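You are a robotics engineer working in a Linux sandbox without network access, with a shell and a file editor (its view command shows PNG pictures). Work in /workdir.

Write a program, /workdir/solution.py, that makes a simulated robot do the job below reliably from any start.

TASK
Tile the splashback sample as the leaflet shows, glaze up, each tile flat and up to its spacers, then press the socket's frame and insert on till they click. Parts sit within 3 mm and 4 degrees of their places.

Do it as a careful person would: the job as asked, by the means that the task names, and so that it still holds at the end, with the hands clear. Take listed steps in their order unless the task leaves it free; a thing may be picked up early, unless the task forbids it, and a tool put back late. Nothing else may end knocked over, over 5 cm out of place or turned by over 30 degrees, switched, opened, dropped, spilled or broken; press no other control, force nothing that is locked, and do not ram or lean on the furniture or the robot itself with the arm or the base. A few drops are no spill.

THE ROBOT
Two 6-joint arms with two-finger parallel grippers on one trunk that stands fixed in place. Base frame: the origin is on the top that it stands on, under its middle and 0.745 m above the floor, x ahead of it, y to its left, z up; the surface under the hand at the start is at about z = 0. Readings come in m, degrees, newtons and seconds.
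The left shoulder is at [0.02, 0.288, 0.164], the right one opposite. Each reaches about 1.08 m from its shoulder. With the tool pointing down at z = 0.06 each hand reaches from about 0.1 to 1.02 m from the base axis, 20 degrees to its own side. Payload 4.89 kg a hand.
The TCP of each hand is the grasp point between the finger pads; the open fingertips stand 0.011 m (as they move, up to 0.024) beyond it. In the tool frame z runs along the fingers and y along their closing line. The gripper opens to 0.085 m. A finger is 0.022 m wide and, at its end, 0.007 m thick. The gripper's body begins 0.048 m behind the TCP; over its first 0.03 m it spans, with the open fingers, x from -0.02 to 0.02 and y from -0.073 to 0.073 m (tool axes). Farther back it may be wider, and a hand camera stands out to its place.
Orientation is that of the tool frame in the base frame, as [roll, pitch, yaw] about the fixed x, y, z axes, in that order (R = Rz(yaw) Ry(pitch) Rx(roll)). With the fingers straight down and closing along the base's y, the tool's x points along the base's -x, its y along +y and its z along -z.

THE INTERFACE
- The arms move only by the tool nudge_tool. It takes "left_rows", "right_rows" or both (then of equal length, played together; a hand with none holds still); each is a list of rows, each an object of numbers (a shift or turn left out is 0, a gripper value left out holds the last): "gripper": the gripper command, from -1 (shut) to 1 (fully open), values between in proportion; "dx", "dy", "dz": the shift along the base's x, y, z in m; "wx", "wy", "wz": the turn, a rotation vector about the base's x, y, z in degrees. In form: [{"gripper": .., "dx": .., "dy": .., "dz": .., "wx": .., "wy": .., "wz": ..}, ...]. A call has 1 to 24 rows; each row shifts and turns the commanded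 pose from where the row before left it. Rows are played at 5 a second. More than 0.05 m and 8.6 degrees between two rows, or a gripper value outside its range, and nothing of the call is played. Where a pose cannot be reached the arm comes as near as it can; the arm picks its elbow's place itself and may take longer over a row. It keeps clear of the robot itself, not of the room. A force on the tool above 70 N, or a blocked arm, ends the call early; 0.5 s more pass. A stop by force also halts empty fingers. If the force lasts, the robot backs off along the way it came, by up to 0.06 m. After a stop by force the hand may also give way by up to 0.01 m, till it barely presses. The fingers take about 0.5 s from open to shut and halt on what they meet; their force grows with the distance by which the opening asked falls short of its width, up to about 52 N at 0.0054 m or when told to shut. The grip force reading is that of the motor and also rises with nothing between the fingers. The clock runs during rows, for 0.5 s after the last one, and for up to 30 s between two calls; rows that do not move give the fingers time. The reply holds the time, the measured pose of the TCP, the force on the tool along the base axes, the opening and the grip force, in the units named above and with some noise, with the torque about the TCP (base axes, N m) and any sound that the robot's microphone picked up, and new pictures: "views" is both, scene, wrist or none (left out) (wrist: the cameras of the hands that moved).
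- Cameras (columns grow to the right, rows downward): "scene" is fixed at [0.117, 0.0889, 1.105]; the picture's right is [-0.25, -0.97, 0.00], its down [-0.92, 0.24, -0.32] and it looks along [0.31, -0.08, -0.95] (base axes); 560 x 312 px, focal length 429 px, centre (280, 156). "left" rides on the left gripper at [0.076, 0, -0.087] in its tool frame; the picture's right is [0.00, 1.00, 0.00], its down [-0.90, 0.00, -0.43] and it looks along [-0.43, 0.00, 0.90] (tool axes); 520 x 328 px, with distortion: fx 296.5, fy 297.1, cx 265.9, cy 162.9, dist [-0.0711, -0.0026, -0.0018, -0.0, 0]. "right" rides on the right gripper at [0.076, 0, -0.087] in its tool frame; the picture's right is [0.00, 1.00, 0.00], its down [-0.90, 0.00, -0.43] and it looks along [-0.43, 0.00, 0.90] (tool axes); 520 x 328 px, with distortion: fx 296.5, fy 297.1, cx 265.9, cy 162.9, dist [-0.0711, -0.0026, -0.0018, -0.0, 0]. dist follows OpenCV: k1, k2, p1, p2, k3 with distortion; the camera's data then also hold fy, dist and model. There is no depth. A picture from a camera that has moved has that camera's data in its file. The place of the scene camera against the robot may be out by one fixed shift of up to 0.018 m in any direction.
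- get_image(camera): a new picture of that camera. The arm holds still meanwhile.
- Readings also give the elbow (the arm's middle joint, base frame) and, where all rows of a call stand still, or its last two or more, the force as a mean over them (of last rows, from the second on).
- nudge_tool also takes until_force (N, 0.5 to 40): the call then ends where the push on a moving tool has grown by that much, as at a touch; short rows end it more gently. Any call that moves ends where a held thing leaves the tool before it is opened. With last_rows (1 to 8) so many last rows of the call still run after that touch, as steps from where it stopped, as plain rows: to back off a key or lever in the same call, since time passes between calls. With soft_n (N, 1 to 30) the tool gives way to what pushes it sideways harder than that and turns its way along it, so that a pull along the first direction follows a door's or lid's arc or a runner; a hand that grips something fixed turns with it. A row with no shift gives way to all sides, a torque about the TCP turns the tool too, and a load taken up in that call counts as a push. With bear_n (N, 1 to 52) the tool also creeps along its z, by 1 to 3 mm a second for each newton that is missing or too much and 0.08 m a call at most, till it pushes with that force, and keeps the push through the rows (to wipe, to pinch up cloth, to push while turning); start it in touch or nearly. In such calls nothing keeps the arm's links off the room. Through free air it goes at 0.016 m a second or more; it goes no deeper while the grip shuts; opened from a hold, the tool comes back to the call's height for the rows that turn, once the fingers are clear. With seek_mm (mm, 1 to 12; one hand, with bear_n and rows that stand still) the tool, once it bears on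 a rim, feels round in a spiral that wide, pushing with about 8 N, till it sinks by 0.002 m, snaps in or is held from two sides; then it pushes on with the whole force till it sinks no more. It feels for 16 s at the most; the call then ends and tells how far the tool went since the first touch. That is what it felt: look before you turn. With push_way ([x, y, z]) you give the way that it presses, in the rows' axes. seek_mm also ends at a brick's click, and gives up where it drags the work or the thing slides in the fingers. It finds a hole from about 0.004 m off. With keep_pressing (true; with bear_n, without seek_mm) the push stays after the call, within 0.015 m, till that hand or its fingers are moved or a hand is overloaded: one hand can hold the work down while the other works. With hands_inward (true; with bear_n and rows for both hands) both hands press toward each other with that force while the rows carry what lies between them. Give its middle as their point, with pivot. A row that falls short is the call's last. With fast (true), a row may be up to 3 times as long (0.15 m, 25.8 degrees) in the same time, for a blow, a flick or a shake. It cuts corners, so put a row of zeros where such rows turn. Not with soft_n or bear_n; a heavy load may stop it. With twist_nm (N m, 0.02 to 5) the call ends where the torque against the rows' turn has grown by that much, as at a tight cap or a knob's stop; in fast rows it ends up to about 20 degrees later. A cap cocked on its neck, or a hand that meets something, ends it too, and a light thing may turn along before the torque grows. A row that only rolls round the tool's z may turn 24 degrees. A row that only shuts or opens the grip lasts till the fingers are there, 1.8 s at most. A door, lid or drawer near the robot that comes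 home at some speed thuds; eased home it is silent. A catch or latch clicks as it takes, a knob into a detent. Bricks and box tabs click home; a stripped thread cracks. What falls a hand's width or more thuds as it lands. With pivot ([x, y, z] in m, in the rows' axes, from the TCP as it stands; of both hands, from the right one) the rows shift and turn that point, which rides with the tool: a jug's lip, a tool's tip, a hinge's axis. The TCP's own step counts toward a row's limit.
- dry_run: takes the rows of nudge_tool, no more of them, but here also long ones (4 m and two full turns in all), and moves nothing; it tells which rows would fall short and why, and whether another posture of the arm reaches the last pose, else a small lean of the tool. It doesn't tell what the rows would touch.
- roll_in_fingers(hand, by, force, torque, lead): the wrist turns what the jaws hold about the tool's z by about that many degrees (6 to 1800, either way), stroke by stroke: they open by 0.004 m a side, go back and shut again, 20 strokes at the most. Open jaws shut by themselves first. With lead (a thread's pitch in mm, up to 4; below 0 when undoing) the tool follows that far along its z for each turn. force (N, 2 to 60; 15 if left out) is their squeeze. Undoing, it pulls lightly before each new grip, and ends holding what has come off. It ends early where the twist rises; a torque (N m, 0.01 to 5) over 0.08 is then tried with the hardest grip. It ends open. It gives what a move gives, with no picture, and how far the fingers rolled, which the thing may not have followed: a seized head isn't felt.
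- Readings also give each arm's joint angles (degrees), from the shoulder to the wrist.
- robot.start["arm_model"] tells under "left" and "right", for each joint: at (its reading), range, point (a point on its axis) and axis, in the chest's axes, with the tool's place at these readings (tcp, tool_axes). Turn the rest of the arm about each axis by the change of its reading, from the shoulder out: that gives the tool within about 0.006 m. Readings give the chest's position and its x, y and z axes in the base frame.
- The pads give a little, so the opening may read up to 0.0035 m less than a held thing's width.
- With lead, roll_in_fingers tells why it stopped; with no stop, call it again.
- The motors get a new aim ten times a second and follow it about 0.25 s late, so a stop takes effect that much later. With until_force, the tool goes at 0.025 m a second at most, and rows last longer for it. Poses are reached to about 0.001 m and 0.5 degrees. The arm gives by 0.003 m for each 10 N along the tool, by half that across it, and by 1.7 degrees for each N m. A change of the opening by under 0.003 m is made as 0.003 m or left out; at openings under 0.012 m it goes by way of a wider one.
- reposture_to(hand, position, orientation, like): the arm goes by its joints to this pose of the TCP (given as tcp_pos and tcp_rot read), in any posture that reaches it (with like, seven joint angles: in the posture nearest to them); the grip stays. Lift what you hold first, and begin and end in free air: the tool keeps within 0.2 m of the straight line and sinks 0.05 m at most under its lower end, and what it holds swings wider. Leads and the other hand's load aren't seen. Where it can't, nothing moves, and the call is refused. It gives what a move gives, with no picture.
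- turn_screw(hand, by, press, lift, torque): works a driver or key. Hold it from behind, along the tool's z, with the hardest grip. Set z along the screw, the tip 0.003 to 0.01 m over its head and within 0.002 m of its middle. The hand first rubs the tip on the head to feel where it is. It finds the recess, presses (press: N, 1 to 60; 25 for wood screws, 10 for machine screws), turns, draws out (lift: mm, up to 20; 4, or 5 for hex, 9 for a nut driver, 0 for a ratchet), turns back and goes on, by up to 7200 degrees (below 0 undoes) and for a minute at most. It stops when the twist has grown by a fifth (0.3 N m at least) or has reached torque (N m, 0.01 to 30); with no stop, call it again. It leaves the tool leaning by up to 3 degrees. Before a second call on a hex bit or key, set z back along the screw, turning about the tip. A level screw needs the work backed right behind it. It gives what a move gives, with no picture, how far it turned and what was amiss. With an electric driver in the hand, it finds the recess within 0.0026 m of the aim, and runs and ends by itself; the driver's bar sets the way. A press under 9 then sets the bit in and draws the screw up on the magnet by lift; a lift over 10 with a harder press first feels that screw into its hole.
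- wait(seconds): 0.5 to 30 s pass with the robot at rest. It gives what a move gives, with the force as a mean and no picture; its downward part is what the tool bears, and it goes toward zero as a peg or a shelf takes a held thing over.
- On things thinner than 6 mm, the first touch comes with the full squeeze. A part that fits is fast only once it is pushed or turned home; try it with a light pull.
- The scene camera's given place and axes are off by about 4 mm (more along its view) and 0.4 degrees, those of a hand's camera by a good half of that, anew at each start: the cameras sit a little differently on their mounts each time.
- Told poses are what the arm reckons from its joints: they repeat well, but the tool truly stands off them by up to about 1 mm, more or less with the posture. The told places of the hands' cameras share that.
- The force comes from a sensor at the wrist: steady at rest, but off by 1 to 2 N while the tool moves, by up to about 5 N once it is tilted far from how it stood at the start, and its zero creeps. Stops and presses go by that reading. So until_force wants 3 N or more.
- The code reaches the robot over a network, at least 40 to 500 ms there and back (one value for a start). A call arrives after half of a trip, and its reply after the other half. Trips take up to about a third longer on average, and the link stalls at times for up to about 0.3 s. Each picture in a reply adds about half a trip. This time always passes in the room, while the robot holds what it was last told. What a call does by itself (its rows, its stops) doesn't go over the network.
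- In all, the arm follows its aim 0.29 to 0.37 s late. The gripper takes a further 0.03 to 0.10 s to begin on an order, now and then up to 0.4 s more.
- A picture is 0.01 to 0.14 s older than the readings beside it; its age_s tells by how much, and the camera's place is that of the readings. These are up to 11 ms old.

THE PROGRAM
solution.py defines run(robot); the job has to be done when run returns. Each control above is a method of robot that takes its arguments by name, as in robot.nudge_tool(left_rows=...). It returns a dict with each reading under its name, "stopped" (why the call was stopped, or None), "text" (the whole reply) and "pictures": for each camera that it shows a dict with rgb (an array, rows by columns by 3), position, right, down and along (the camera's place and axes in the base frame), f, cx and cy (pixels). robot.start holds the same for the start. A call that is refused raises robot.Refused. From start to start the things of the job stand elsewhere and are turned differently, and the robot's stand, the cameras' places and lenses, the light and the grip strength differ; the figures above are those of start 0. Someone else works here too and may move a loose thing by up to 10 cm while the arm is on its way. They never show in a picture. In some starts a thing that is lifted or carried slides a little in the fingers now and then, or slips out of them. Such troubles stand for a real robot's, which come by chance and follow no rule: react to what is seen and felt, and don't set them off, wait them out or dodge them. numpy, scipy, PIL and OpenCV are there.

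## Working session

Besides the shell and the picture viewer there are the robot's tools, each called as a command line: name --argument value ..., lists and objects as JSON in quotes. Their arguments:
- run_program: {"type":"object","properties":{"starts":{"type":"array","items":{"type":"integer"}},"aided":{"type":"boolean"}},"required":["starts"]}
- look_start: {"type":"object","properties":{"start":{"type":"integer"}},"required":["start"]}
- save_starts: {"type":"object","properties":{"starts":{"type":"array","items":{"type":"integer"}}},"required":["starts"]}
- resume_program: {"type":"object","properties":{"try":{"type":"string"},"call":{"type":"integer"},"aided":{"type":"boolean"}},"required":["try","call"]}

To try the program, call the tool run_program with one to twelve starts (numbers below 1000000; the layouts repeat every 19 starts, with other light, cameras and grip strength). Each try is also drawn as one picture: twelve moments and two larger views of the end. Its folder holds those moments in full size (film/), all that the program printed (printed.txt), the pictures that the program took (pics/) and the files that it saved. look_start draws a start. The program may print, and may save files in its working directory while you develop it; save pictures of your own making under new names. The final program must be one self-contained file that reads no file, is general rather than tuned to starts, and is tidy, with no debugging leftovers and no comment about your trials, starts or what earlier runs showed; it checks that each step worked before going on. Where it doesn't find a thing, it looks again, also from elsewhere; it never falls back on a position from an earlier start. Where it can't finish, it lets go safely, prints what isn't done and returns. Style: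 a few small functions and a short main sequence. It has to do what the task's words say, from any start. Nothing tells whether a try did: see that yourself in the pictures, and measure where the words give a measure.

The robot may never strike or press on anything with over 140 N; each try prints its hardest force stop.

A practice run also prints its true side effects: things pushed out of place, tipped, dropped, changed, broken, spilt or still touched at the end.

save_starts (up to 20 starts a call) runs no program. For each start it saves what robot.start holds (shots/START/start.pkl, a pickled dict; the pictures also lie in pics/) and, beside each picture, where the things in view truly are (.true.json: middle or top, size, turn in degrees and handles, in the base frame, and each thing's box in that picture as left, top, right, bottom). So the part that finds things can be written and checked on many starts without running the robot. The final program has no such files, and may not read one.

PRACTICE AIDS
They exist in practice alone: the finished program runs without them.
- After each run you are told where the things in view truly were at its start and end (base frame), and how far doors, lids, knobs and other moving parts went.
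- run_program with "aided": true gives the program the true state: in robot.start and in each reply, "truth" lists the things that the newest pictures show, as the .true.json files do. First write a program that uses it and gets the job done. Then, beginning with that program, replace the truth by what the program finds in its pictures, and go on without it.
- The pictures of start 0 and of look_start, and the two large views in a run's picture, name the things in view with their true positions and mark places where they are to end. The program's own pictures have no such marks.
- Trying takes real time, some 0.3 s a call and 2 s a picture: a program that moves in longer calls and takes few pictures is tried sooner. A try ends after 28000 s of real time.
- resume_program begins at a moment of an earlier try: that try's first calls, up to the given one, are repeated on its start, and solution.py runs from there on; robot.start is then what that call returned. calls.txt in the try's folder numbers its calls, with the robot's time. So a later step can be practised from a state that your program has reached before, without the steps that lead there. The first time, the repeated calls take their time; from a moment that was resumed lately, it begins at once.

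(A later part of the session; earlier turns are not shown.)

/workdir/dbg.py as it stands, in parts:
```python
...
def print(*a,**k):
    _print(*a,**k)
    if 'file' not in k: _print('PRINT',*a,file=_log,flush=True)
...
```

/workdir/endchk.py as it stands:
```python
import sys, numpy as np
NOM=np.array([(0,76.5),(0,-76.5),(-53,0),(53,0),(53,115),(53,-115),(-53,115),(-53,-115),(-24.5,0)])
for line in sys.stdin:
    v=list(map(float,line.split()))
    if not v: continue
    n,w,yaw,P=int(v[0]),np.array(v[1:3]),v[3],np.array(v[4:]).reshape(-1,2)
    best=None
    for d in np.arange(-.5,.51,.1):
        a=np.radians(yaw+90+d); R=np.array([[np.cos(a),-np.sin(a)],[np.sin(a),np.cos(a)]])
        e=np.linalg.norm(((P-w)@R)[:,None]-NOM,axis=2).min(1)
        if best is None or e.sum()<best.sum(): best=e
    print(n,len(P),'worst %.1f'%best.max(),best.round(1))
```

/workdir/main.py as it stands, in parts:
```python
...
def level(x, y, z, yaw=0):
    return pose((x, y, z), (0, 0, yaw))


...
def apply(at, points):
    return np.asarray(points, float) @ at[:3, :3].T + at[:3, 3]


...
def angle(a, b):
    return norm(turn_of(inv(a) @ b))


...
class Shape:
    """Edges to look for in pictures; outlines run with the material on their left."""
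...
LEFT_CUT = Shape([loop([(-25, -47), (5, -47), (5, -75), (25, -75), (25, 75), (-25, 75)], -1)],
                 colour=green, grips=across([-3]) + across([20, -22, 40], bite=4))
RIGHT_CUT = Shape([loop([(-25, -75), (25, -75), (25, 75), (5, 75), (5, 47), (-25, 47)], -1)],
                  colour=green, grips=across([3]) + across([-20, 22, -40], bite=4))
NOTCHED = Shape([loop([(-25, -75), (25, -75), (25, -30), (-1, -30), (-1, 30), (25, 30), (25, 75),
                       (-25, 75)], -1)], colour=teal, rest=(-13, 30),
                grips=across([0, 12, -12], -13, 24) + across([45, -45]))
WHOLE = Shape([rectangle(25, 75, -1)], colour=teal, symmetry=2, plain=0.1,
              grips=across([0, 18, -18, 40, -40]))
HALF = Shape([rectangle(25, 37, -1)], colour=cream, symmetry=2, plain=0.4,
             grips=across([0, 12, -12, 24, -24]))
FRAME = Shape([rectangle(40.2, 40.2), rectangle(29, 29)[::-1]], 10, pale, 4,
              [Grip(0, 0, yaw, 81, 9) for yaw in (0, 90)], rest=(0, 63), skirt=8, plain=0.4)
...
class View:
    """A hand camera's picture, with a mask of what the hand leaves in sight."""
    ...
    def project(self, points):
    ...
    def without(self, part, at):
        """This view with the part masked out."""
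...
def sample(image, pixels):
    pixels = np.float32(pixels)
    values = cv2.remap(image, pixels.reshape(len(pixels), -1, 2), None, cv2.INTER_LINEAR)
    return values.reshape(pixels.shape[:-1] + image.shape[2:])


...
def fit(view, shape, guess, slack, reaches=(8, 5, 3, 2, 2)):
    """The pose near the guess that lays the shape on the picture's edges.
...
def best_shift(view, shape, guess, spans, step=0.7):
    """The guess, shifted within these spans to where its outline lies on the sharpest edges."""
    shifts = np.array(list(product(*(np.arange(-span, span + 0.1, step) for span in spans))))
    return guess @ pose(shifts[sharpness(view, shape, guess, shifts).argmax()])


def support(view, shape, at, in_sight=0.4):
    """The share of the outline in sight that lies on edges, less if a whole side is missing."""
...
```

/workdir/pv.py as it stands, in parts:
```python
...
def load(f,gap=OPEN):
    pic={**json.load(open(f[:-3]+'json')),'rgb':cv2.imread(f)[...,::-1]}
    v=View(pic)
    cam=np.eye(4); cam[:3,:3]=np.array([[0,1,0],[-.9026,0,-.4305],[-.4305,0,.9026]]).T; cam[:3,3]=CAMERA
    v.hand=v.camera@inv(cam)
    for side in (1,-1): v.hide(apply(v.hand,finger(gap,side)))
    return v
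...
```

run_program --starts '[300,301,302,303,304,305,306,307,308,309,310,311]'

```text
start 300: the program ran to its end; ended at 839 s after 436 calls; force stops 0; side effects: none; picture: runs/032_start300/film.png
truly, at the start (base frame, m): sample wall block middle [0.406, 0.043, 0.04], turned -91.0 degrees; left corner cut tile middle [0.456, 0.347, 0.02], turned -91.0 degrees; right corner cut tile middle [0.449, -0.263, 0.02], turned -91.0 degrees; whole tile middle [0.371, 0.348, 0.02], turned -91.0 degrees; notched tile middle [0.364, -0.262, 0.02], turned -91.0 degrees; half tile middle [0.286, 0.404, 0.02], turned -91.0 degrees; half tile middle [0.285, 0.294, 0.02], turned -91.0 degrees; half tile middle [0.28, -0.206, 0.02], turned -91.0 degrees; half tile middle [0.279, -0.316, 0.02], turned -91.0 degrees; socket frame middle [0.227, 0.183, 0.014], turned -58.0 degrees; socket insert middle [0.184, -0.028, 0.019], turned -174.0 degrees; splashback leaflet middle [0.648, 0.073, 0.133], turned -89.0 degrees; tiling kit board middle [0.363, 0.043, 0.016], turned -91.0 degrees
truly, at the end (base frame, m): sample wall block middle [0.406, 0.042, 0.04], turned -91.0 degrees; left corner cut tile middle [0.407, 0.119, 0.06], turned -91.0 degrees; right corner cut tile middle [0.406, -0.034, 0.06], turned -91.0 degrees; whole tile middle [0.458, 0.042, 0.06], turned -90.0 degrees; notched tile middle [0.353, 0.042, 0.06], turned -90.0 degrees; half tile middle [0.459, 0.156, 0.06], turned -91.0 degrees; half tile middle [0.457, -0.072, 0.06], turned -91.0 degrees; half tile middle [0.352, -0.071, 0.06], turned -91.0 degrees; socket frame middle [0.382, 0.043, 0.069], turned -1.0 degrees; socket insert middle [0.382, 0.043, 0.063], turned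 -91.0 degrees
The sample is tiled and the socket is on.

start 301: the program ran to its end; ended at 824 s after 448 calls; force stops 0; side effects: none; picture: runs/032_start301/film.png
truly, at the start (base frame, m): sample wall block middle [0.424, 0.107, 0.04], turned -90.0 degrees; left corner cut tile middle [0.472, 0.412, 0.02], turned -90.0 degrees; right corner cut tile middle [0.469, -0.198, 0.02], turned -90.0 degrees; whole tile middle [0.387, 0.412, 0.02], turned -90.0 degrees; notched tile middle [0.384, -0.198, 0.02], turned -90.0 degrees; half tile middle [0.302, 0.468, 0.02], turned -90.0 degrees; half tile middle [0.302, 0.358, 0.02], turned -90.0 degrees; half tile middle [0.3, -0.142, 0.02], turned -90.0 degrees; half tile middle [0.299, -0.252, 0.02], turned -90.0 degrees; socket frame middle [0.23, 0.227, 0.014], turned 0.0 degrees; socket insert middle [0.204, -0.03, 0.02], turned -165.0 degrees; splashback leaflet middle [0.643, 0.11, 0.133], turned -90.0 degrees; tiling kit board middle [0.381, 0.108, 0.016], turned -90.0 degrees
truly, at the end (base frame, m): sample wall block middle [0.424, 0.108, 0.04], turned -90.0 degrees; left corner cut tile middle [0.424, 0.183, 0.06], turned -91.0 degrees; right corner cut tile middle [0.423, 0.031, 0.06], turned -90.0 degrees; whole tile middle [0.477, 0.106, 0.06], turned -91.0 degrees; notched tile middle [0.371, 0.109, 0.06], turned -90.0 degrees; half tile middle [0.372, 0.221, 0.06], turned -90.0 degrees; half tile middle [0.477, 0.222, 0.06], turned -90.0 degrees; half tile middle [0.476, -0.007, 0.06], turned -90.0 degrees; half tile middle [0.371, -0.008, 0.06], turned -90.0 degrees; socket frame middle [0.4, 0.108, 0.069], turned 90.0 degrees; socket insert middle [0.4, 0.108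, 0.063], turned 90.0 degrees
The sample is tiled and the socket is on.

start 302: the program ran to its end; ended at 857 s after 451 calls; force stops 0; side effects: none; picture: runs/032_start302/film.png
truly, at the start (base frame, m): sample wall block middle [0.428, 0.11, 0.04], turned -90.0 degrees; left corner cut tile middle [0.475, 0.415, 0.02], turned -90.0 degrees; right corner cut tile middle [0.475, -0.195, 0.02], turned -90.0 degrees; whole tile middle [0.39, 0.415, 0.02], turned -90.0 degrees; notched tile middle [0.39, -0.195, 0.02], turned -90.0 degrees; half tile middle [0.305, 0.47, 0.02], turned -90.0 degrees; half tile middle [0.305, 0.36, 0.02], turned -90.0 degrees; half tile middle [0.305, -0.14, 0.02], turned -90.0 degrees; half tile middle [0.305, -0.25, 0.02], turned -90.0 degrees; socket insert middle [0.25, 0.182, 0.024], turned -29.0 degrees; splashback leaflet middle [0.653, 0.085, 0.133], turned -90.0 degrees; tiling kit board middle [0.385, 0.11, 0.016], turned -90.0 degrees
truly, at the end (base frame, m): sample wall block middle [0.428, 0.11, 0.04], turned -90.0 degrees; left corner cut tile middle [0.428, 0.187, 0.06], turned -90.0 degrees; right corner cut tile middle [0.429, 0.033, 0.06], turned -90.0 degrees; whole tile middle [0.481, 0.11, 0.06], turned -90.0 degrees; notched tile middle [0.375, 0.11, 0.06], turned -89.0 degrees; half tile middle [0.376, 0.225, 0.06], turned -90.0 degrees; half tile middle [0.481, 0.226, 0.06], turned -90.0 degrees; half tile middle [0.481, -0.004, 0.06], turned -90.0 degrees; half tile middle [0.376, -0.004, 0.06], turned -90.0 degrees; socket frame middle [0.404, 0.11, 0.069], turned -180.0 degrees; socket insert middle [0.404, 0.11, 0.063], turned -90.0 degrees
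notched tile: stopped in row 9 (right hand): the held thing left the tool; the commanded pose is now the measured one
The sample is tiled and the socket is on.

start 303: the program ran to its end; ended at 749 s after 453 calls; force stops 0; side effects: none; picture: runs/032_start303/film.png
truly, at the start (base frame, m): sample wall block middle [0.419, 0.054, 0.04], turned -91.0 degrees; left corner cut tile middle [0.471, 0.358, 0.02], turned -91.0 degrees; right corner cut tile middle [0.462, -0.252, 0.02], turned -91.0 degrees; whole tile middle [0.386, 0.36, 0.02], turned -91.0 degrees; notched tile middle [0.377, -0.25, 0.02], turned -91.0 degrees; half tile middle [0.302, 0.416, 0.02], turned -91.0 degrees; half tile middle [0.3, 0.306, 0.02], turned -91.0 degrees; half tile middle [0.293, -0.194, 0.02], turned -91.0 degrees; half tile middle [0.291, -0.304, 0.02], turned -91.0 degrees; socket frame middle [0.221, 0.172, 0.014], turned 60.0 degrees; socket insert middle [0.194, -0.038, 0.015], turned 179.0 degrees; splashback leaflet middle [0.65, 0.049, 0.133], turned -91.0 degrees; tiling kit board middle [0.376, 0.055, 0.016], turned -91.0 degrees
truly, at the end (base frame, m): sample wall block middle [0.42, 0.054, 0.04], turned -91.0 degrees; left corner cut tile middle [0.421, 0.131, 0.06], turned -91.0 degrees; right corner cut tile middle [0.418, -0.022, 0.06], turned -91.0 degrees; whole tile middle [0.472, 0.053, 0.06], turned -91.0 degrees; notched tile middle [0.367, 0.055, 0.06], turned -91.0 degrees; half tile middle [0.474, 0.168, 0.06], turned -91.0 degrees; half tile middle [0.47, -0.062, 0.06], turned -91.0 degrees; half tile middle [0.366, -0.06, 0.06], turned -91.0 degrees; socket frame middle [0.395, 0.054, 0.069], turned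 -1.0 degrees; socket insert middle [0.395, 0.054, 0.063], turned 89.0 degrees
The sample is tiled and the socket is on.

start 304: the program ran to its end; ended at 939 s after 468 calls; force stops 0; side effects: none; picture: runs/032_start304/film.png
truly, at the start (base frame, m): sample wall block middle [0.428, 0.06, 0.04], turned -90.0 degrees; left corner cut tile middle [0.475, 0.365, 0.02], turned -90.0 degrees; right corner cut tile middle [0.475, -0.245, 0.02], turned -90.0 degrees; whole tile middle [0.39, 0.365, 0.02], turned -90.0 degrees; notched tile middle [0.39, -0.245, 0.02], turned -90.0 degrees; half tile middle [0.305, 0.42, 0.02], turned -90.0 degrees; half tile middle [0.305, 0.31, 0.02], turned -90.0 degrees; half tile middle [0.305, -0.19, 0.02], turned -90.0 degrees; half tile middle [0.305, -0.3, 0.02], turned -90.0 degrees; socket frame middle [0.256, 0.134, 0.014], turned -80.0 degrees; socket insert middle [0.211, -0.074, 0.019], turned -92.0 degrees; splashback leaflet middle [0.649, 0.097, 0.133], turned -89.0 degrees; tiling kit board middle [0.385, 0.06, 0.016], turned -90.0 degrees
truly, at the end (base frame, m): sample wall block middle [0.428, 0.06, 0.04], turned -90.0 degrees; left corner cut tile middle [0.428, 0.136, 0.06], turned -90.0 degrees; right corner cut tile middle [0.428, -0.016, 0.06], turned -90.0 degrees; whole tile middle [0.48, 0.061, 0.06], turned -90.0 degrees; notched tile middle [0.375, 0.061, 0.06], turned -90.0 degrees; half tile middle [0.376, 0.175, 0.06], turned -90.0 degrees; half tile middle [0.48, 0.175, 0.06], turned -90.0 degrees; half tile middle [0.481, -0.055, 0.06], turned -90.0 degrees; half tile middle [0.376, -0.055, 0.06], turned -89.0 degrees; socket frame middle [0.404, 0.06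, 0.069], turned 0.0 degrees; socket insert middle [0.404, 0.06, 0.063], turned -89.0 degrees
notched tile: stopped in row 4 (right hand): the held thing left the tool; the commanded pose is now the measured one
The sample is tiled and the socket is on.

start 305: the program ran to its end; ended at 773 s after 457 calls; force stops 0; side effects: none; picture: runs/032_start305/film.png
truly, at the start (base frame, m): sample wall block middle [0.428, 0.06, 0.04], turned -90.0 degrees; left corner cut tile middle [0.475, 0.365, 0.02], turned -90.0 degrees; right corner cut tile middle [0.475, -0.245, 0.02], turned -90.0 degrees; whole tile middle [0.39, 0.365, 0.02], turned -90.0 degrees; notched tile middle [0.39, -0.245, 0.02], turned -90.0 degrees; half tile middle [0.305, 0.42, 0.02], turned -90.0 degrees; half tile middle [0.305, 0.31, 0.02], turned -90.0 degrees; half tile middle [0.305, -0.19, 0.02], turned -90.0 degrees; half tile middle [0.305, -0.3, 0.02], turned -90.0 degrees; socket frame middle [0.197, -0.138, 0.011], turned 51.0 degrees; socket insert middle [0.208, 0.113, 0.019], turned 175.0 degrees; splashback leaflet middle [0.647, 0.043, 0.133], turned -90.0 degrees; tiling kit board middle [0.385, 0.06, 0.016], turned -90.0 degrees
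truly, at the end (base frame, m): sample wall block middle [0.429, 0.061, 0.04], turned -90.0 degrees; left corner cut tile middle [0.428, 0.137, 0.06], turned -90.0 degrees; right corner cut tile middle [0.428, -0.017, 0.06], turned -90.0 degrees; whole tile middle [0.481, 0.061, 0.06], turned -90.0 degrees; notched tile middle [0.376, 0.061, 0.06], turned -90.0 degrees; half tile middle [0.376, 0.175, 0.06], turned -90.0 degrees; half tile middle [0.481, 0.175, 0.06], turned -90.0 degrees; half tile middle [0.481, -0.054, 0.06], turned -90.0 degrees; half tile middle [0.376, -0.055, 0.06], turned -90.0 degrees; socket frame middle [0.404, 0.061, 0.069], turned 1.0 degrees; socket insert middle [0.404, 0.061, 0.063], turned -90.0 degrees
The sample is tiled and the socket is on.

start 306: the program ran to its end; ended at 1034 s after 540 calls; force stops 0; side effects: none; picture: runs/032_start306/film.png
truly, at the start (base frame, m): sample wall block middle [0.395, -0.034, 0.04], turned -87.0 degrees; left corner cut tile middle [0.428, 0.272, 0.02], turned -87.0 degrees; right corner cut tile middle [0.456, -0.337, 0.02], turned -87.0 degrees; whole tile middle [0.343, 0.269, 0.02], turned -87.0 degrees; notched tile middle [0.371, -0.341, 0.02], turned -87.0 degrees; half tile middle [0.256, 0.32, 0.02], turned -87.0 degrees; half tile middle [0.261, 0.21, 0.02], turned -87.0 degrees; half tile middle [0.284, -0.29, 0.02], turned -87.0 degrees; half tile middle [0.289, -0.4, 0.02], turned -87.0 degrees; socket frame middle [0.144, 0.223, 0.01], turned 63.0 degrees; socket insert middle [0.223, 0.124, 0.024], turned -178.0 degrees; splashback leaflet middle [0.643, -0.04, 0.133], turned -90.0 degrees; tiling kit board middle [0.352, -0.036, 0.016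], turned -87.0 degrees
truly, at the end (base frame, m): sample wall block middle [0.395, -0.034, 0.04], turned -87.0 degrees; left corner cut tile middle [0.392, 0.042, 0.06], turned -87.0 degrees; right corner cut tile middle [0.399, -0.111, 0.06], turned -88.0 degrees; whole tile middle [0.448, -0.032, 0.06], turned -88.0 degrees; notched tile middle [0.342, -0.036, 0.06], turned -87.0 degrees; half tile middle [0.338, 0.078, 0.06], turned -87.0 degrees; half tile middle [0.442, 0.083, 0.06], turned -87.0 degrees; half tile middle [0.453, -0.145, 0.06], turned -88.0 degrees; half tile middle [0.348, -0.15, 0.06], turned -87.0 degrees; socket frame middle [0.371, -0.035, 0.069], turned 2.0 degrees; socket insert middle [0.371, -0.035, 0.063], turned -87.0 degrees
notched tile: stopped in row 4 (right hand): the held thing left the tool; the commanded pose is now the measured one
back right half tile: stopped in row 4 (left hand): the held thing left the tool; the commanded pose is now the measured one
The sample is tiled and the socket is on.

start 307: the program ran to its end; ended at 1053 s after 606 calls; force stops 0; side effects: none; picture: runs/032_start307/film.png
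truly, at the start (base frame, m): sample wall block middle [0.406, 0.025, 0.04], turned -90.0 degrees; left corner cut tile middle [0.45, 0.33, 0.02], turned -90.0 degrees; right corner cut tile middle [0.455, -0.28, 0.02], turned -90.0 degrees; whole tile middle [0.365, 0.329, 0.02], turned -90.0 degrees; notched tile middle [0.37, -0.281, 0.02], turned -90.0 degrees; half tile middle [0.28, 0.384, 0.02], turned -90.0 degrees; half tile middle [0.281, 0.274, 0.02], turned -90.0 degrees; half tile middle [0.285, -0.226, 0.02], turned -90.0 degrees; half tile middle [0.286, -0.336, 0.02], turned -90.0 degrees; socket frame middle [0.238, 0.06, 0.014], turned 167.0 degrees; socket insert middle [0.222, -0.139, 0.024], turned -109.0 degrees; splashback leaflet middle [0.647, 0.108, 0.133], turned -87.0 degrees; tiling kit board middle [0.363, 0.024, 0.016], turned -90.0 degrees
truly, at the end (base frame, m): sample wall block middle [0.406, 0.025, 0.04], turned -90.0 degrees; left corner cut tile middle [0.405, 0.101, 0.06], turned -90.0 degrees; right corner cut tile middle [0.406, -0.052, 0.06], turned -89.0 degrees; whole tile middle [0.458, 0.024, 0.06], turned -90.0 degrees; notched tile middle [0.353, 0.024, 0.06], turned -89.0 degrees; half tile middle [0.353, 0.138, 0.06], turned -90.0 degrees; half tile middle [0.457, 0.139, 0.06], turned -89.0 degrees; half tile middle [0.459, -0.091, 0.06], turned -90.0 degrees; half tile middle [0.354, -0.09, 0.06], turned -90.0 degrees; socket frame middle [0.382, 0.024, 0.069], turned 90.0 degrees; socket insert middle [0.382, 0.024, 0.063], turned -90.0 degrees
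notched tile: stopped in row 9 (right hand): the held thing left the tool; the commanded pose is now the measured one
notched tile: the fingers did not get round it
back left half tile: stopped in row 6 (left hand): the held thing left the tool; the commanded pose is now the measured one
The sample is tiled and the socket is on.

start 308: the program ran to its end; ended at 819 s after 439 calls; force stops 0; side effects: none; picture: runs/032_start308/film.png
truly, at the start (base frame, m): sample wall block middle [0.428, 0.06, 0.04], turned -90.0 degrees; left corner cut tile middle [0.475, 0.365, 0.02], turned -90.0 degrees; right corner cut tile middle [0.475, -0.245, 0.02], turned -90.0 degrees; whole tile middle [0.39, 0.365, 0.02], turned -90.0 degrees; notched tile middle [0.39, -0.245, 0.02], turned -90.0 degrees; half tile middle [0.305, 0.42, 0.02], turned -90.0 degrees; half tile middle [0.305, 0.31, 0.02], turned -90.0 degrees; half tile middle [0.305, -0.19, 0.02], turned -90.0 degrees; half tile middle [0.305, -0.3, 0.02], turned -90.0 degrees; socket frame middle [0.168, 0.293, 0.005], turned -64.0 degrees; socket insert middle [0.25, -0.084, 0.024], turned -140.0 degrees; splashback leaflet middle [0.643, 0.06, 0.133], turned -90.0 degrees; tiling kit board middle [0.385, 0.06, 0.016], turned -90.0 degrees
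truly, at the end (base frame, m): sample wall block middle [0.428, 0.06, 0.04], turned -90.0 degrees; left corner cut tile middle [0.428, 0.137, 0.06], turned -90.0 degrees; right corner cut tile middle [0.428, -0.016, 0.06], turned -89.0 degrees; whole tile middle [0.481, 0.06, 0.06], turned -90.0 degrees; notched tile middle [0.375, 0.062, 0.06], turned -91.0 degrees; half tile middle [0.376, 0.175, 0.06], turned -90.0 degrees; half tile middle [0.481, 0.175, 0.06], turned -90.0 degrees; half tile middle [0.481, -0.055, 0.06], turned -90.0 degrees; half tile middle [0.376, -0.054, 0.06], turned -90.0 degrees; socket frame middle [0.404, 0.06, 0.069], turned -90.0 degrees; socket insert middle [0.404, 0.06, 0.063], turned -91.0 degrees
The sample is tiled and the socket is on.

start 309: the program ran to its end; ended at 948 s after 473 calls; force stops 0; side effects: none; picture: runs/032_start309/film.png
truly, at the start (base frame, m): sample wall block middle [0.378, 0.06, 0.04], turned -90.0 degrees; left corner cut tile middle [0.425, 0.365, 0.02], turned -90.0 degrees; right corner cut tile middle [0.425, -0.245, 0.02], turned -90.0 degrees; whole tile middle [0.34, 0.365, 0.02], turned -90.0 degrees; notched tile middle [0.34, -0.245, 0.02], turned -90.0 degrees; half tile middle [0.255, 0.42, 0.02], turned -90.0 degrees; half tile middle [0.255, 0.31, 0.02], turned -90.0 degrees; half tile middle [0.255, -0.19, 0.02], turned -90.0 degrees; half tile middle [0.255, -0.3, 0.02], turned -90.0 degrees; socket frame middle [0.156, 0.069, 0.011], turned 42.0 degrees; socket insert middle [0.142, -0.134, 0.015], turned 53.0 degrees; splashback leaflet middle [0.604, -0.003, 0.133], turned -93.0 degrees; tiling kit board middle [0.335, 0.06, 0.016], turned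 -90.0 degrees
truly, at the end (base frame, m): sample wall block middle [0.378, 0.06, 0.04], turned -90.0 degrees; left corner cut tile middle [0.378, 0.136, 0.06], turned -90.0 degrees; right corner cut tile middle [0.378, -0.017, 0.06], turned -90.0 degrees; whole tile middle [0.43, 0.059, 0.06], turned -90.0 degrees; notched tile middle [0.325, 0.06, 0.06], turned -90.0 degrees; half tile middle [0.326, 0.175, 0.06], turned -90.0 degrees; half tile middle [0.43, 0.175, 0.06], turned -90.0 degrees; half tile middle [0.43, -0.056, 0.06], turned -90.0 degrees; half tile middle [0.326, -0.055, 0.06], turned -90.0 degrees; socket frame middle [0.354, 0.06, 0.069], turned 0.0 degrees; socket insert middle [0.354, 0.06, 0.063], turned 90.0 degrees
The sample is tiled and the socket is on.

start 310: the program ran to its end; ended at 1038 s after 526 calls; force stops 0; side effects: none; picture: runs/032_start310/film.png
truly, at the start (base frame, m): sample wall block middle [0.403, -0.048, 0.04], turned -91.0 degrees; left corner cut tile middle [0.455, 0.256, 0.02], turned -91.0 degrees; right corner cut tile middle [0.445, -0.353, 0.02], turned -91.0 degrees; whole tile middle [0.37, 0.258, 0.02], turned -91.0 degrees; notched tile middle [0.36, -0.352, 0.02], turned -91.0 degrees; half tile middle [0.286, 0.314, 0.02], turned -91.0 degrees; half tile middle [0.284, 0.204, 0.02], turned -91.0 degrees; half tile middle [0.276, -0.296, 0.02], turned -91.0 degrees; half tile middle [0.274, -0.406, 0.02], turned -91.0 degrees; socket frame middle [0.19, 0.279, 0.012], turned 158.0 degrees; socket insert middle [0.18, -0.263, 0.02], turned -61.0 degrees; splashback leaflet middle [0.64, -0.038, 0.133], turned -90.0 degrees; tiling kit board middle [0.36, -0.047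, 0.016], turned -91.0 degrees
truly, at the end (base frame, m): sample wall block middle [0.403, -0.048, 0.04], turned -91.0 degrees; left corner cut tile middle [0.404, 0.029, 0.06], turned -91.0 degrees; right corner cut tile middle [0.402, -0.124, 0.06], turned -90.0 degrees; whole tile middle [0.455, -0.05, 0.06], turned -91.0 degrees; notched tile middle [0.35, -0.047, 0.06], turned -91.0 degrees; half tile middle [0.353, 0.068, 0.06], turned -91.0 degrees; half tile middle [0.457, 0.066, 0.06], turned -91.0 degrees; half tile middle [0.453, -0.163, 0.06], turned -91.0 degrees; half tile middle [0.349, -0.162, 0.06], turned -91.0 degrees; socket frame middle [0.379, -0.047, 0.069], turned 89.0 degrees; socket insert middle [0.379, -0.047, 0.063], turned -90.0 degrees
whole tile: stopped in row 4 (left hand): the held thing left the tool; the commanded pose is now the measured one
socket insert: it is no longer where it was seen
The sample is tiled and the socket is on.

start 311: the program ran to its end; ended at 894 s after 467 calls; force stops 0; side effects: none; picture: runs/032_start311/film.png
truly, at the start (base frame, m): sample wall block middle [0.428, 0.06, 0.04], turned -90.0 degrees; left corner cut tile middle [0.475, 0.365, 0.02], turned -90.0 degrees; right corner cut tile middle [0.475, -0.245, 0.02], turned -90.0 degrees; whole tile middle [0.39, 0.365, 0.02], turned -90.0 degrees; notched tile middle [0.39, -0.245, 0.02], turned -90.0 degrees; half tile middle [0.305, 0.42, 0.02], turned -90.0 degrees; half tile middle [0.305, 0.31, 0.02], turned -90.0 degrees; half tile middle [0.305, -0.19, 0.02], turned -90.0 degrees; half tile middle [0.305, -0.3, 0.02], turned -90.0 degrees; socket frame middle [0.219, 0.134, 0.012], turned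 12.0 degrees; socket insert middle [0.182, -0.048, 0.015], turned -46.0 degrees; splashback leaflet middle [0.648, 0.067, 0.133], turned -89.0 degrees; tiling kit board middle [0.385, 0.06, 0.016], turned -90.0 degrees
truly, at the end (base frame, m): sample wall block middle [0.428, 0.06, 0.04], turned -90.0 degrees; left corner cut tile middle [0.428, 0.137, 0.06], turned -90.0 degrees; right corner cut tile middle [0.428, -0.017, 0.06], turned -90.0 degrees; whole tile middle [0.481, 0.059, 0.06], turned -90.0 degrees; notched tile middle [0.375, 0.061, 0.06], turned -90.0 degrees; half tile middle [0.376, 0.175, 0.06], turned -90.0 degrees; half tile middle [0.48, 0.174, 0.06], turned -90.0 degrees; half tile middle [0.481, -0.054, 0.06], turned -90.0 degrees; half tile middle [0.376, -0.054, 0.06], turned -90.0 degrees; socket frame middle [0.404, 0.06, 0.069], turned -90.0 degrees; socket insert middle [0.404, 0.06, 0.063], turned -90.0 degrees
The sample is tiled and the socket is on.
```

```bash
cd /workdir && python3 endchk.py <<EOF
300 406 42 -91 407 119 406 -34 458 42 353 42 459 156 457 -72 352 -71 382 43 382 43
301 424 108 -90 424 183 423 31 477 106 371 109 372 221 477 222 476 -7 371 -8 400 108 400 108
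302 428 110 -90 428 187 429 33 481 110 375 110 376 225 481 226 481 -4 376 -4 404 110 404 110
303 420 54 -91 421 131 418 -22 472 53 367 55 474 168 470 -62 366 -60 395 54 395 54
304 428 60 -90 428 136 428 -16 480 61 375 61 376 175 480 175 481 -55 376 -55 404 60 404 60
305 429 61 -90 428 137 428 -17 481 61 376 61 376 175 481 175 481 -54 376 -55 404 61 404 61
306 395 -34 -87 392 42 399 -111 448 -32 342 -36 338 78 442 83 453 -145 348 -150 371 -35 371 -35
307 406 25 -90 405 101 406 -52 458 24 353 24 353 138 457 139 459 -91 354 -90 382 24 382 24
308 428 60 -90 428 137 428 -16 481 60 375 62 376 175 481 175 481 -55 376 -54 404 60 404 60
309 378 60 -90 378 136 378 -17 430 59 325 60 326 175 430 175 430 -56 326 -55 354 60 354 60
310 403 -48 -91 404 29 402 -124 455 -50 350 -47 353 68 457 66 453 -163 349 -162 379 -47 379 -47
311 428 60 -90 428 137 428 -17 481 59 375 61 376 175 480 174 481 -54 376 -54 404 60 404 60
EOF
python3 lastpic.py runs/032_start300 406 42 -91; python3 lastpic.py runs/032_start303 420 54 -91; cat lastpic.py; cmp main.py solution.py
```

```text
300 9 worst 1.8 [0.6 0.8 1.1 0.5 1.1 1.8 1.5 0.9 0.9]
301 10 worst 2.3 [1.6 0.8 1.7 0.7 2.3 0.9 0.5 1.4 0.5 0.5]
302 10 worst 1.4 [0.5 1.1 0.  0.  1.  1.  1.  1.4 0.5 0.5]
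303 9 worst 1.2 [0.5 0.9 1.  0.2 0.8 1.2 0.8 0.6 0.6]
304 10 worst 1.4 [0.5 0.5 1.4 1.  1.  1.  0.  1.  0.5 0.5]
305 10 worst 1.8 [1.1 1.8 1.  0.  1.  1.4 1.  1.  0.5 0.5]
306 10 worst 1.6 [0.5 0.9 0.3 0.3 1.1 1.  1.6 1.5 0.5 0.5]
307 10 worst 1.8 [0.7 0.7 1.7 0.6 1.8 1.8 1.6 0.4 1.  1. ]
308 10 worst 2.0 [0.5 0.5 0.  2.  1.  0.  0.  1.4 0.5 0.5]
309 10 worst 1.4 [0.5 0.5 1.4 0.  1.  1.  1.4 1.  0.5 0.5]
310 10 worst 1.5 [0.6 0.6 1.5 0.1 1.  1.  1.3 1.  0.8 0.8]
311 10 worst 1.5 [0.5 0.5 0.9 0.9 0.8 1.5 1.1 1.5 0.5 0.5]
import sys, glob, json
from main import *
def measure(run,x,y,yaw):
    f=sorted(glob.glob(f'runs/{run}/pics/*.png'))[-2]
    pic={**json.load(open(f[:-3]+'json')),'rgb':cv2.imread(f)[...,::-1]}
    view=View(pic); b=Bench.__new__(Bench); b.wall=level(x,y,56,yaw+90); b.done=list(STEPS); b.laid={}
    w=b.see_wall(view,span=7)
    for s in STEPS: b.measure(view,w,s)
    print(run,[(s.name,round(apart(b.laid[s.name],s.place),1).item(),round(angle(b.laid[s.name],s.place),1).item()) if s.name in b.laid else (s.name,'unseen') for s in STEPS[4:6]])
measure(sys.argv[1],*map(float,sys.argv[2:]))Traceback (most recent call last):
  File "/workdir/lastpic.py", line 10, in <module>
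    measure(sys.argv[1],*map(float,sys.argv[2:]))
    ~~~~~~~^^^^^^^^^^^^^^^^^^^^^^^^^^^^^^^^^^^^^^
  File "/workdir/lastpic.py", line 4, in measure
    f=sorted(glob.glob(f'runs/{run}/pics/*.png'))[-2]
      ~~~~~~~~~~~~~~~~~~~~~~~~~~~~~~~~~~~~~~~~~~~^^^^
IndexError: list index out of range
Traceback (most recent call last):
  File "/workdir/lastpic.py", line 10, in <module>
    measure(sys.argv[1],*map(float,sys.argv[2:]))
    ~~~~~~~^^^^^^^^^^^^^^^^^^^^^^^^^^^^^^^^^^^^^^
  File "/workdir/lastpic.py", line 4, in measure
    f=sorted(glob.glob(f'runs/{run}/pics/*.png'))[-2]
      ~~~~~~~~~~~~~~~~~~~~~~~~~~~~~~~~~~~~~~~~~~~^^^^
IndexError: list index out of range
```

View /workdir/runs/032_start300/film.png

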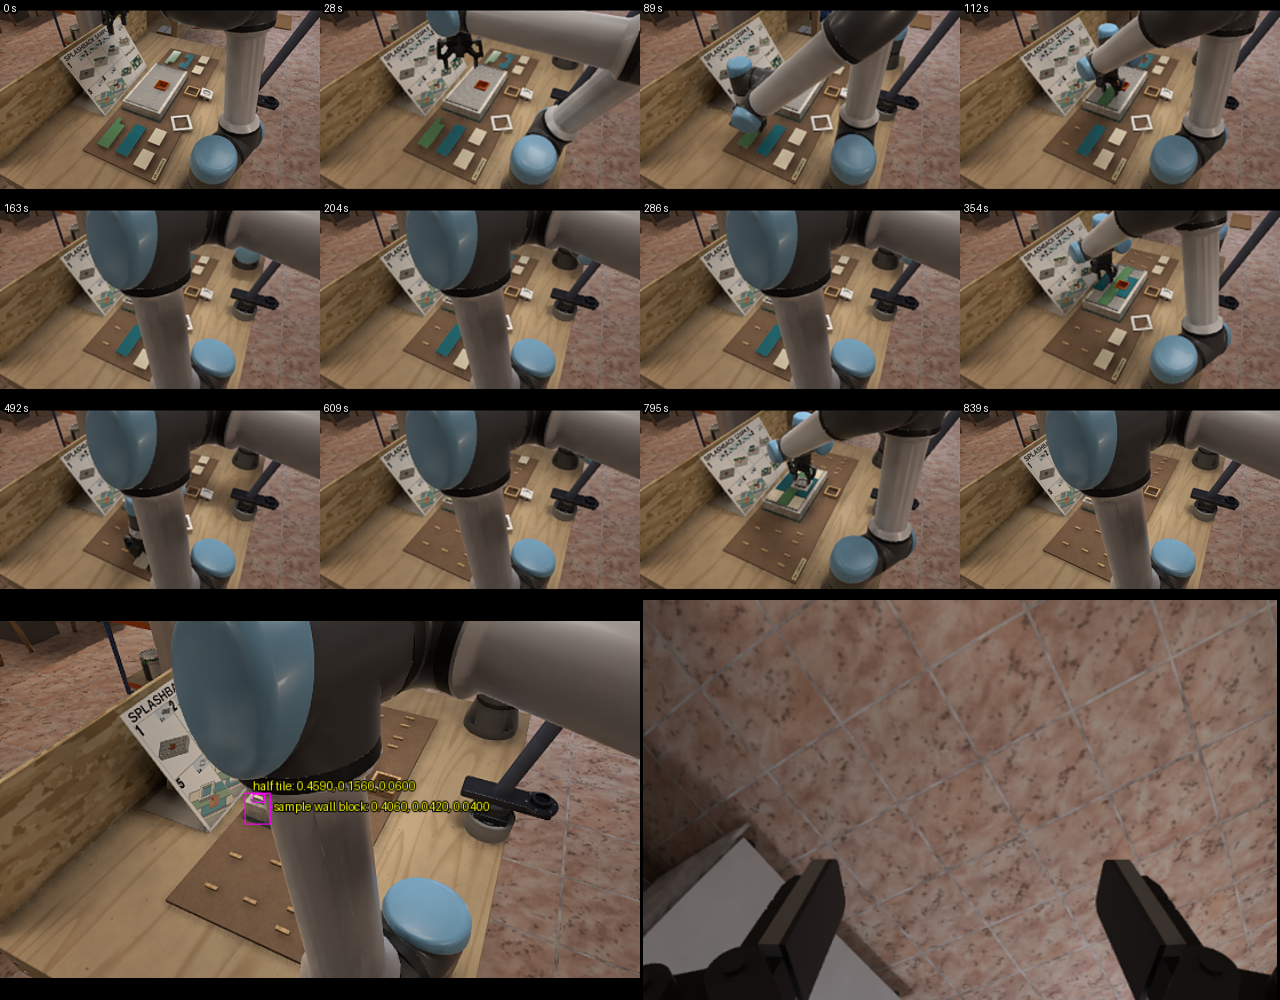

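View /workdir/runs/032_start303/film.png

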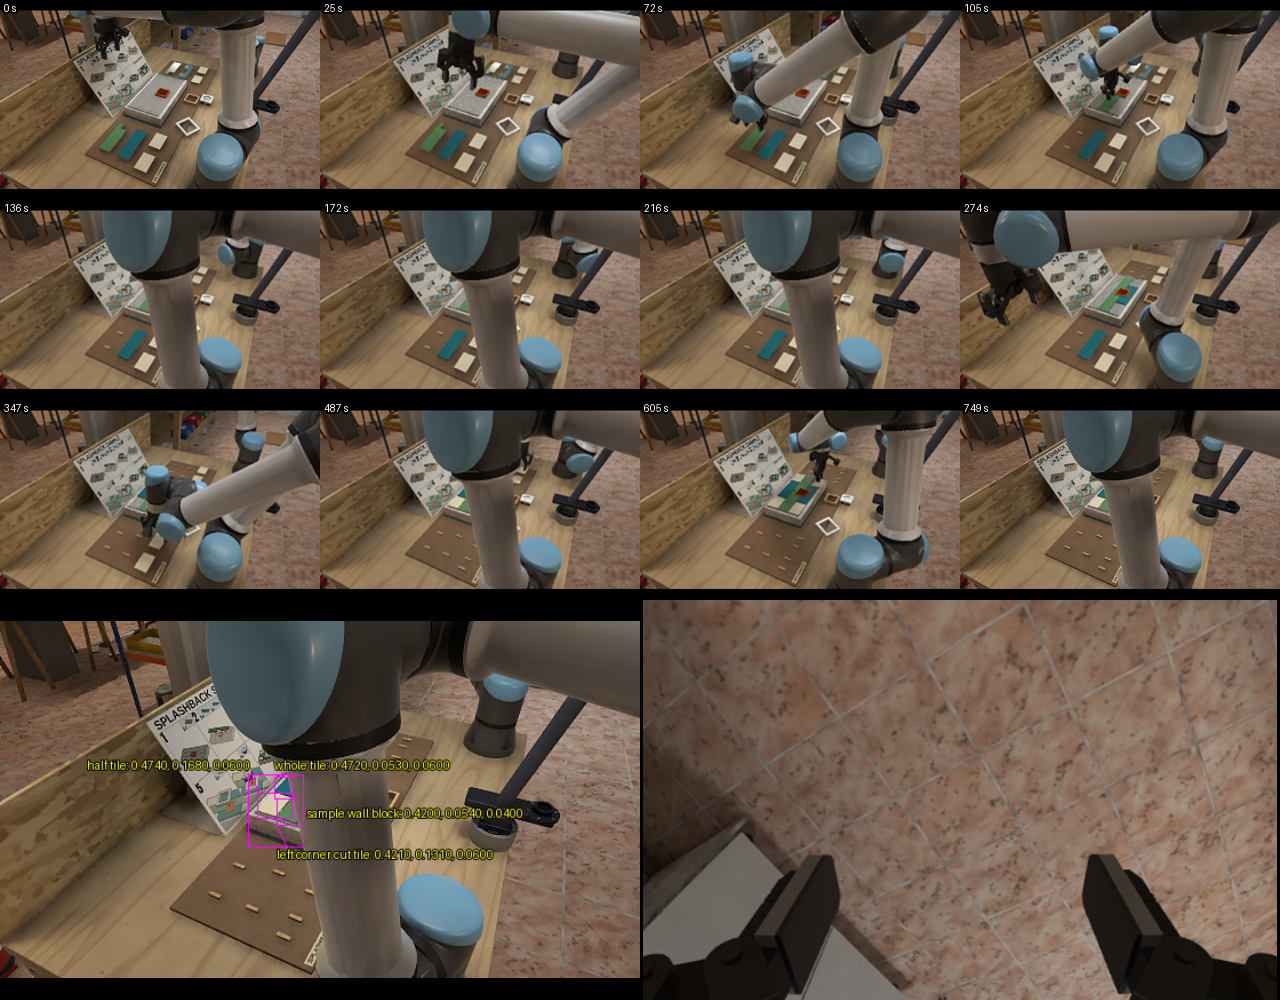

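```bash
cd /workdir && python3 lastpic.py 032_start300 406 42 -91; python3 lastpic.py 032_start303 420 54 -91
python3 - <<'EOF'
import glob,cv2,numpy as np
ims=[]
for s in range(300,312):
    f=sorted(glob.glob(f'runs/032_start{s}/pics/*.png'))[-2]
    im=cv2.imread(f); cv2.putText(im,str(s),(8,24),0,0.8,(0,255,255),2); ims.append(im)
cv2.imwrite('v/final12.png',np.vstack([np.hstack(ims[i:i+3]) for i in range(0,12,3)]))
EOF
grep -c "left the tool" runs/032_start*/printed.txt
```

```text
032_start300 [('back left half tile', 3.0, 0.7), ('front left half tile', 'unseen')]
032_start303 [('back left half tile', 0.6, 0.3), ('front left half tile', 0.9, 0.3)]
runs/032_start300/printed.txt:0
runs/032_start301/printed.txt:0
runs/032_start302/printed.txt:1
runs/032_start303/printed.txt:0
runs/032_start304/printed.txt:1
runs/032_start305/printed.txt:0
runs/032_start306/printed.txt:2
runs/032_start307/printed.txt:2
runs/032_start308/printed.txt:0
runs/032_start309/printed.txt:0
runs/032_start310/printed.txt:1
runs/032_start311/printed.txt:0
```

View /workdir/v/final12.png

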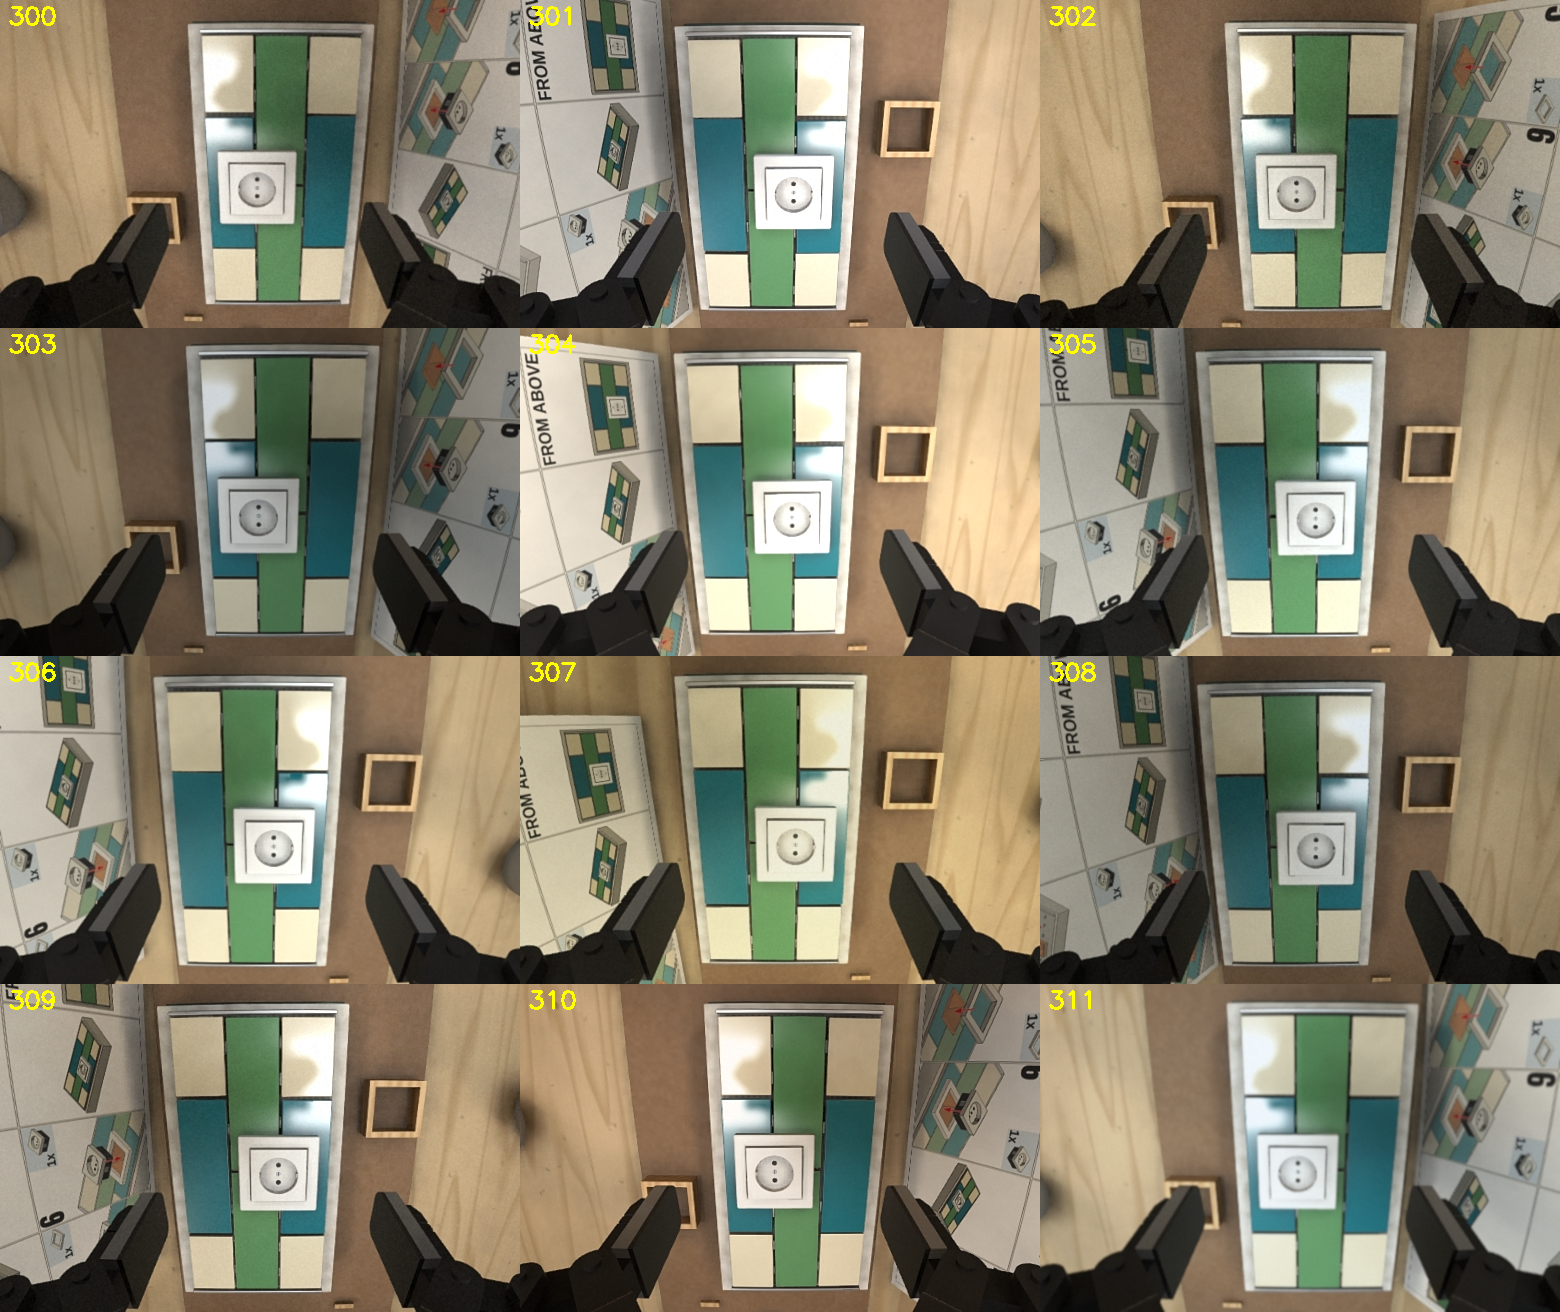

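```bash
cd /workdir && cat > chk300.py <<'EOF'
import glob, json
from main import *
f=sorted(glob.glob('runs/032_start300/pics/*.png'))[-2]
pic={**json.load(open(f[:-3]+'json')),'rgb':cv2.imread(f)[...,::-1]}
view=View(pic)
true=[(LEFT_CUT,407,119,-1),(RIGHT_CUT,406,-34,-1),(WHOLE,458,42,0),(NOTCHED,353,42,0),(HALF,459,156,-1),(HALF,457,-72,-1),(HALF,352,-71,-1)]
wall=level(406,42,64,-1)
allp=Shape([apply(inv(wall)@level(x,y,64,a),p.lines[0]) for p,x,y,a in true])
v=view.without(FRAME,level(382,43,74,-1))
at=fit(v,allp,best_shift(v,allp,wall,(7,7,7),1),(3,3,5,1,1,1),(3,2,2,2))
print('support',support(v,allp,at))
S=5
ys,xs=np.mgrid[170:40:-1/S,-95:95:1/S]
im=sample(np.float32(pic['rgb']),view.project(apply(at,np.dstack([xs,ys,-np.ones_like(xs)]))))
im=np.uint8(im)[...,::-1].copy(); im2=im.copy()
for x in(-53,53):
    c=np.int32([((x+a+95)*S,(170-115-b)*S) for a,b in((-25,-37),(25,-37),(25,37),(-25,37))]); cv2.polylines(im2,[c],True,(0,0,255),1)
cv2.line(im2,(20,620),(20+3*S,620),(0,0,255),3); cv2.putText(im2,'3 mm',(5,610),0,0.5,(0,0,255),1)
cv2.imwrite('v/c300.png',np.vstack([im,im2]))
for x in(-53,53):
    p=at@level(x,115,0); t=fit(view,HALF,p,(3,3,.01,.01,.01,3),(3,2,2)); print(x,(inv(p)@t)[:2,3].round(1),round(angle(p,t),1),round(support(view,HALF,t),2))
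EOF
python3 chk300.py
```

```text
support 0.8808959757078137
-53 [0.3 0.1] 0.7 0.68
53 [-2.   0.2] 0.1 1.0
```

View /workdir/v/c300.png

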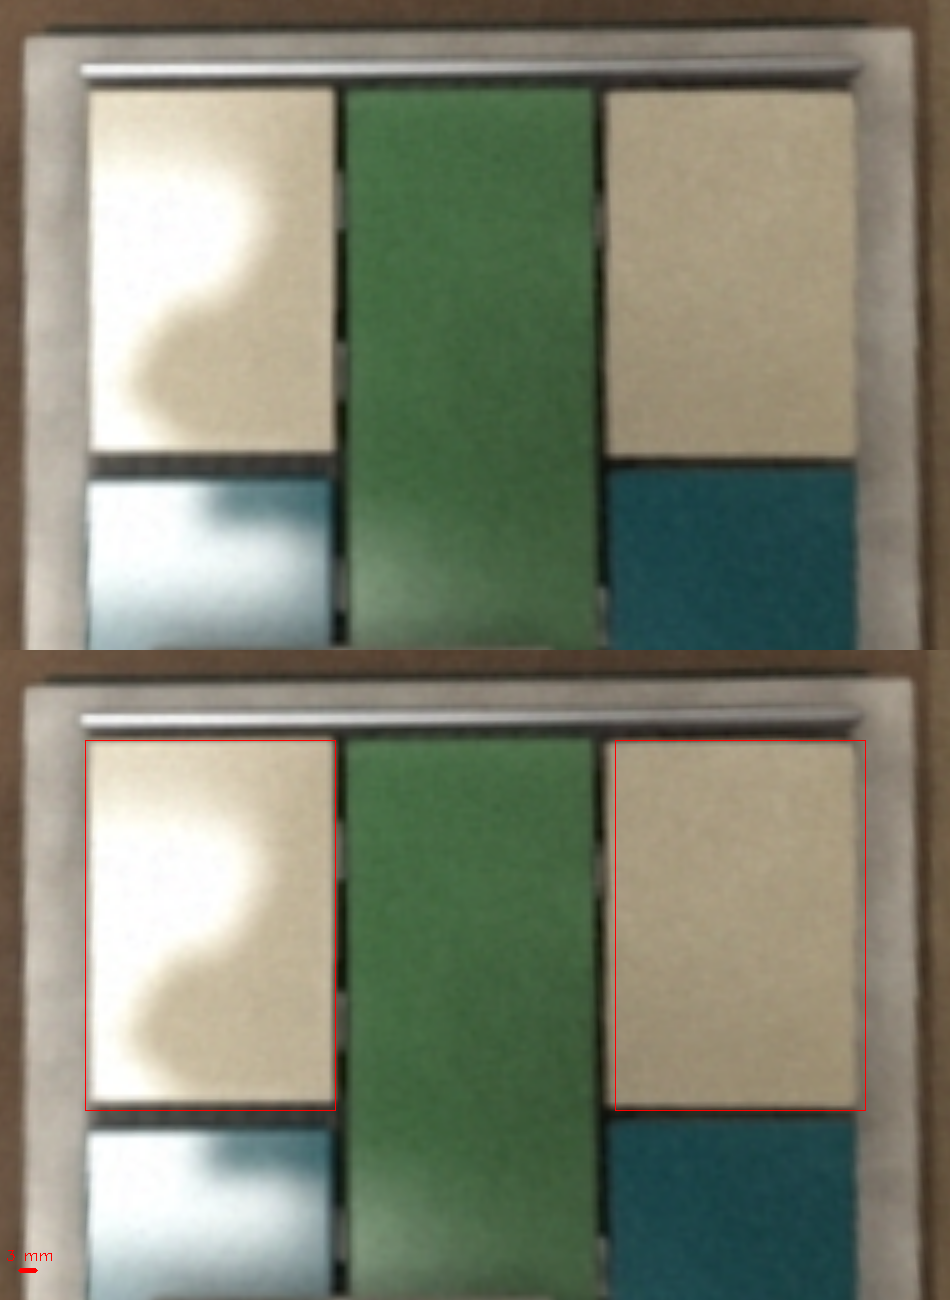

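```bash
cd /workdir && cmp main.py solution.py && echo same
```

```text
same
```

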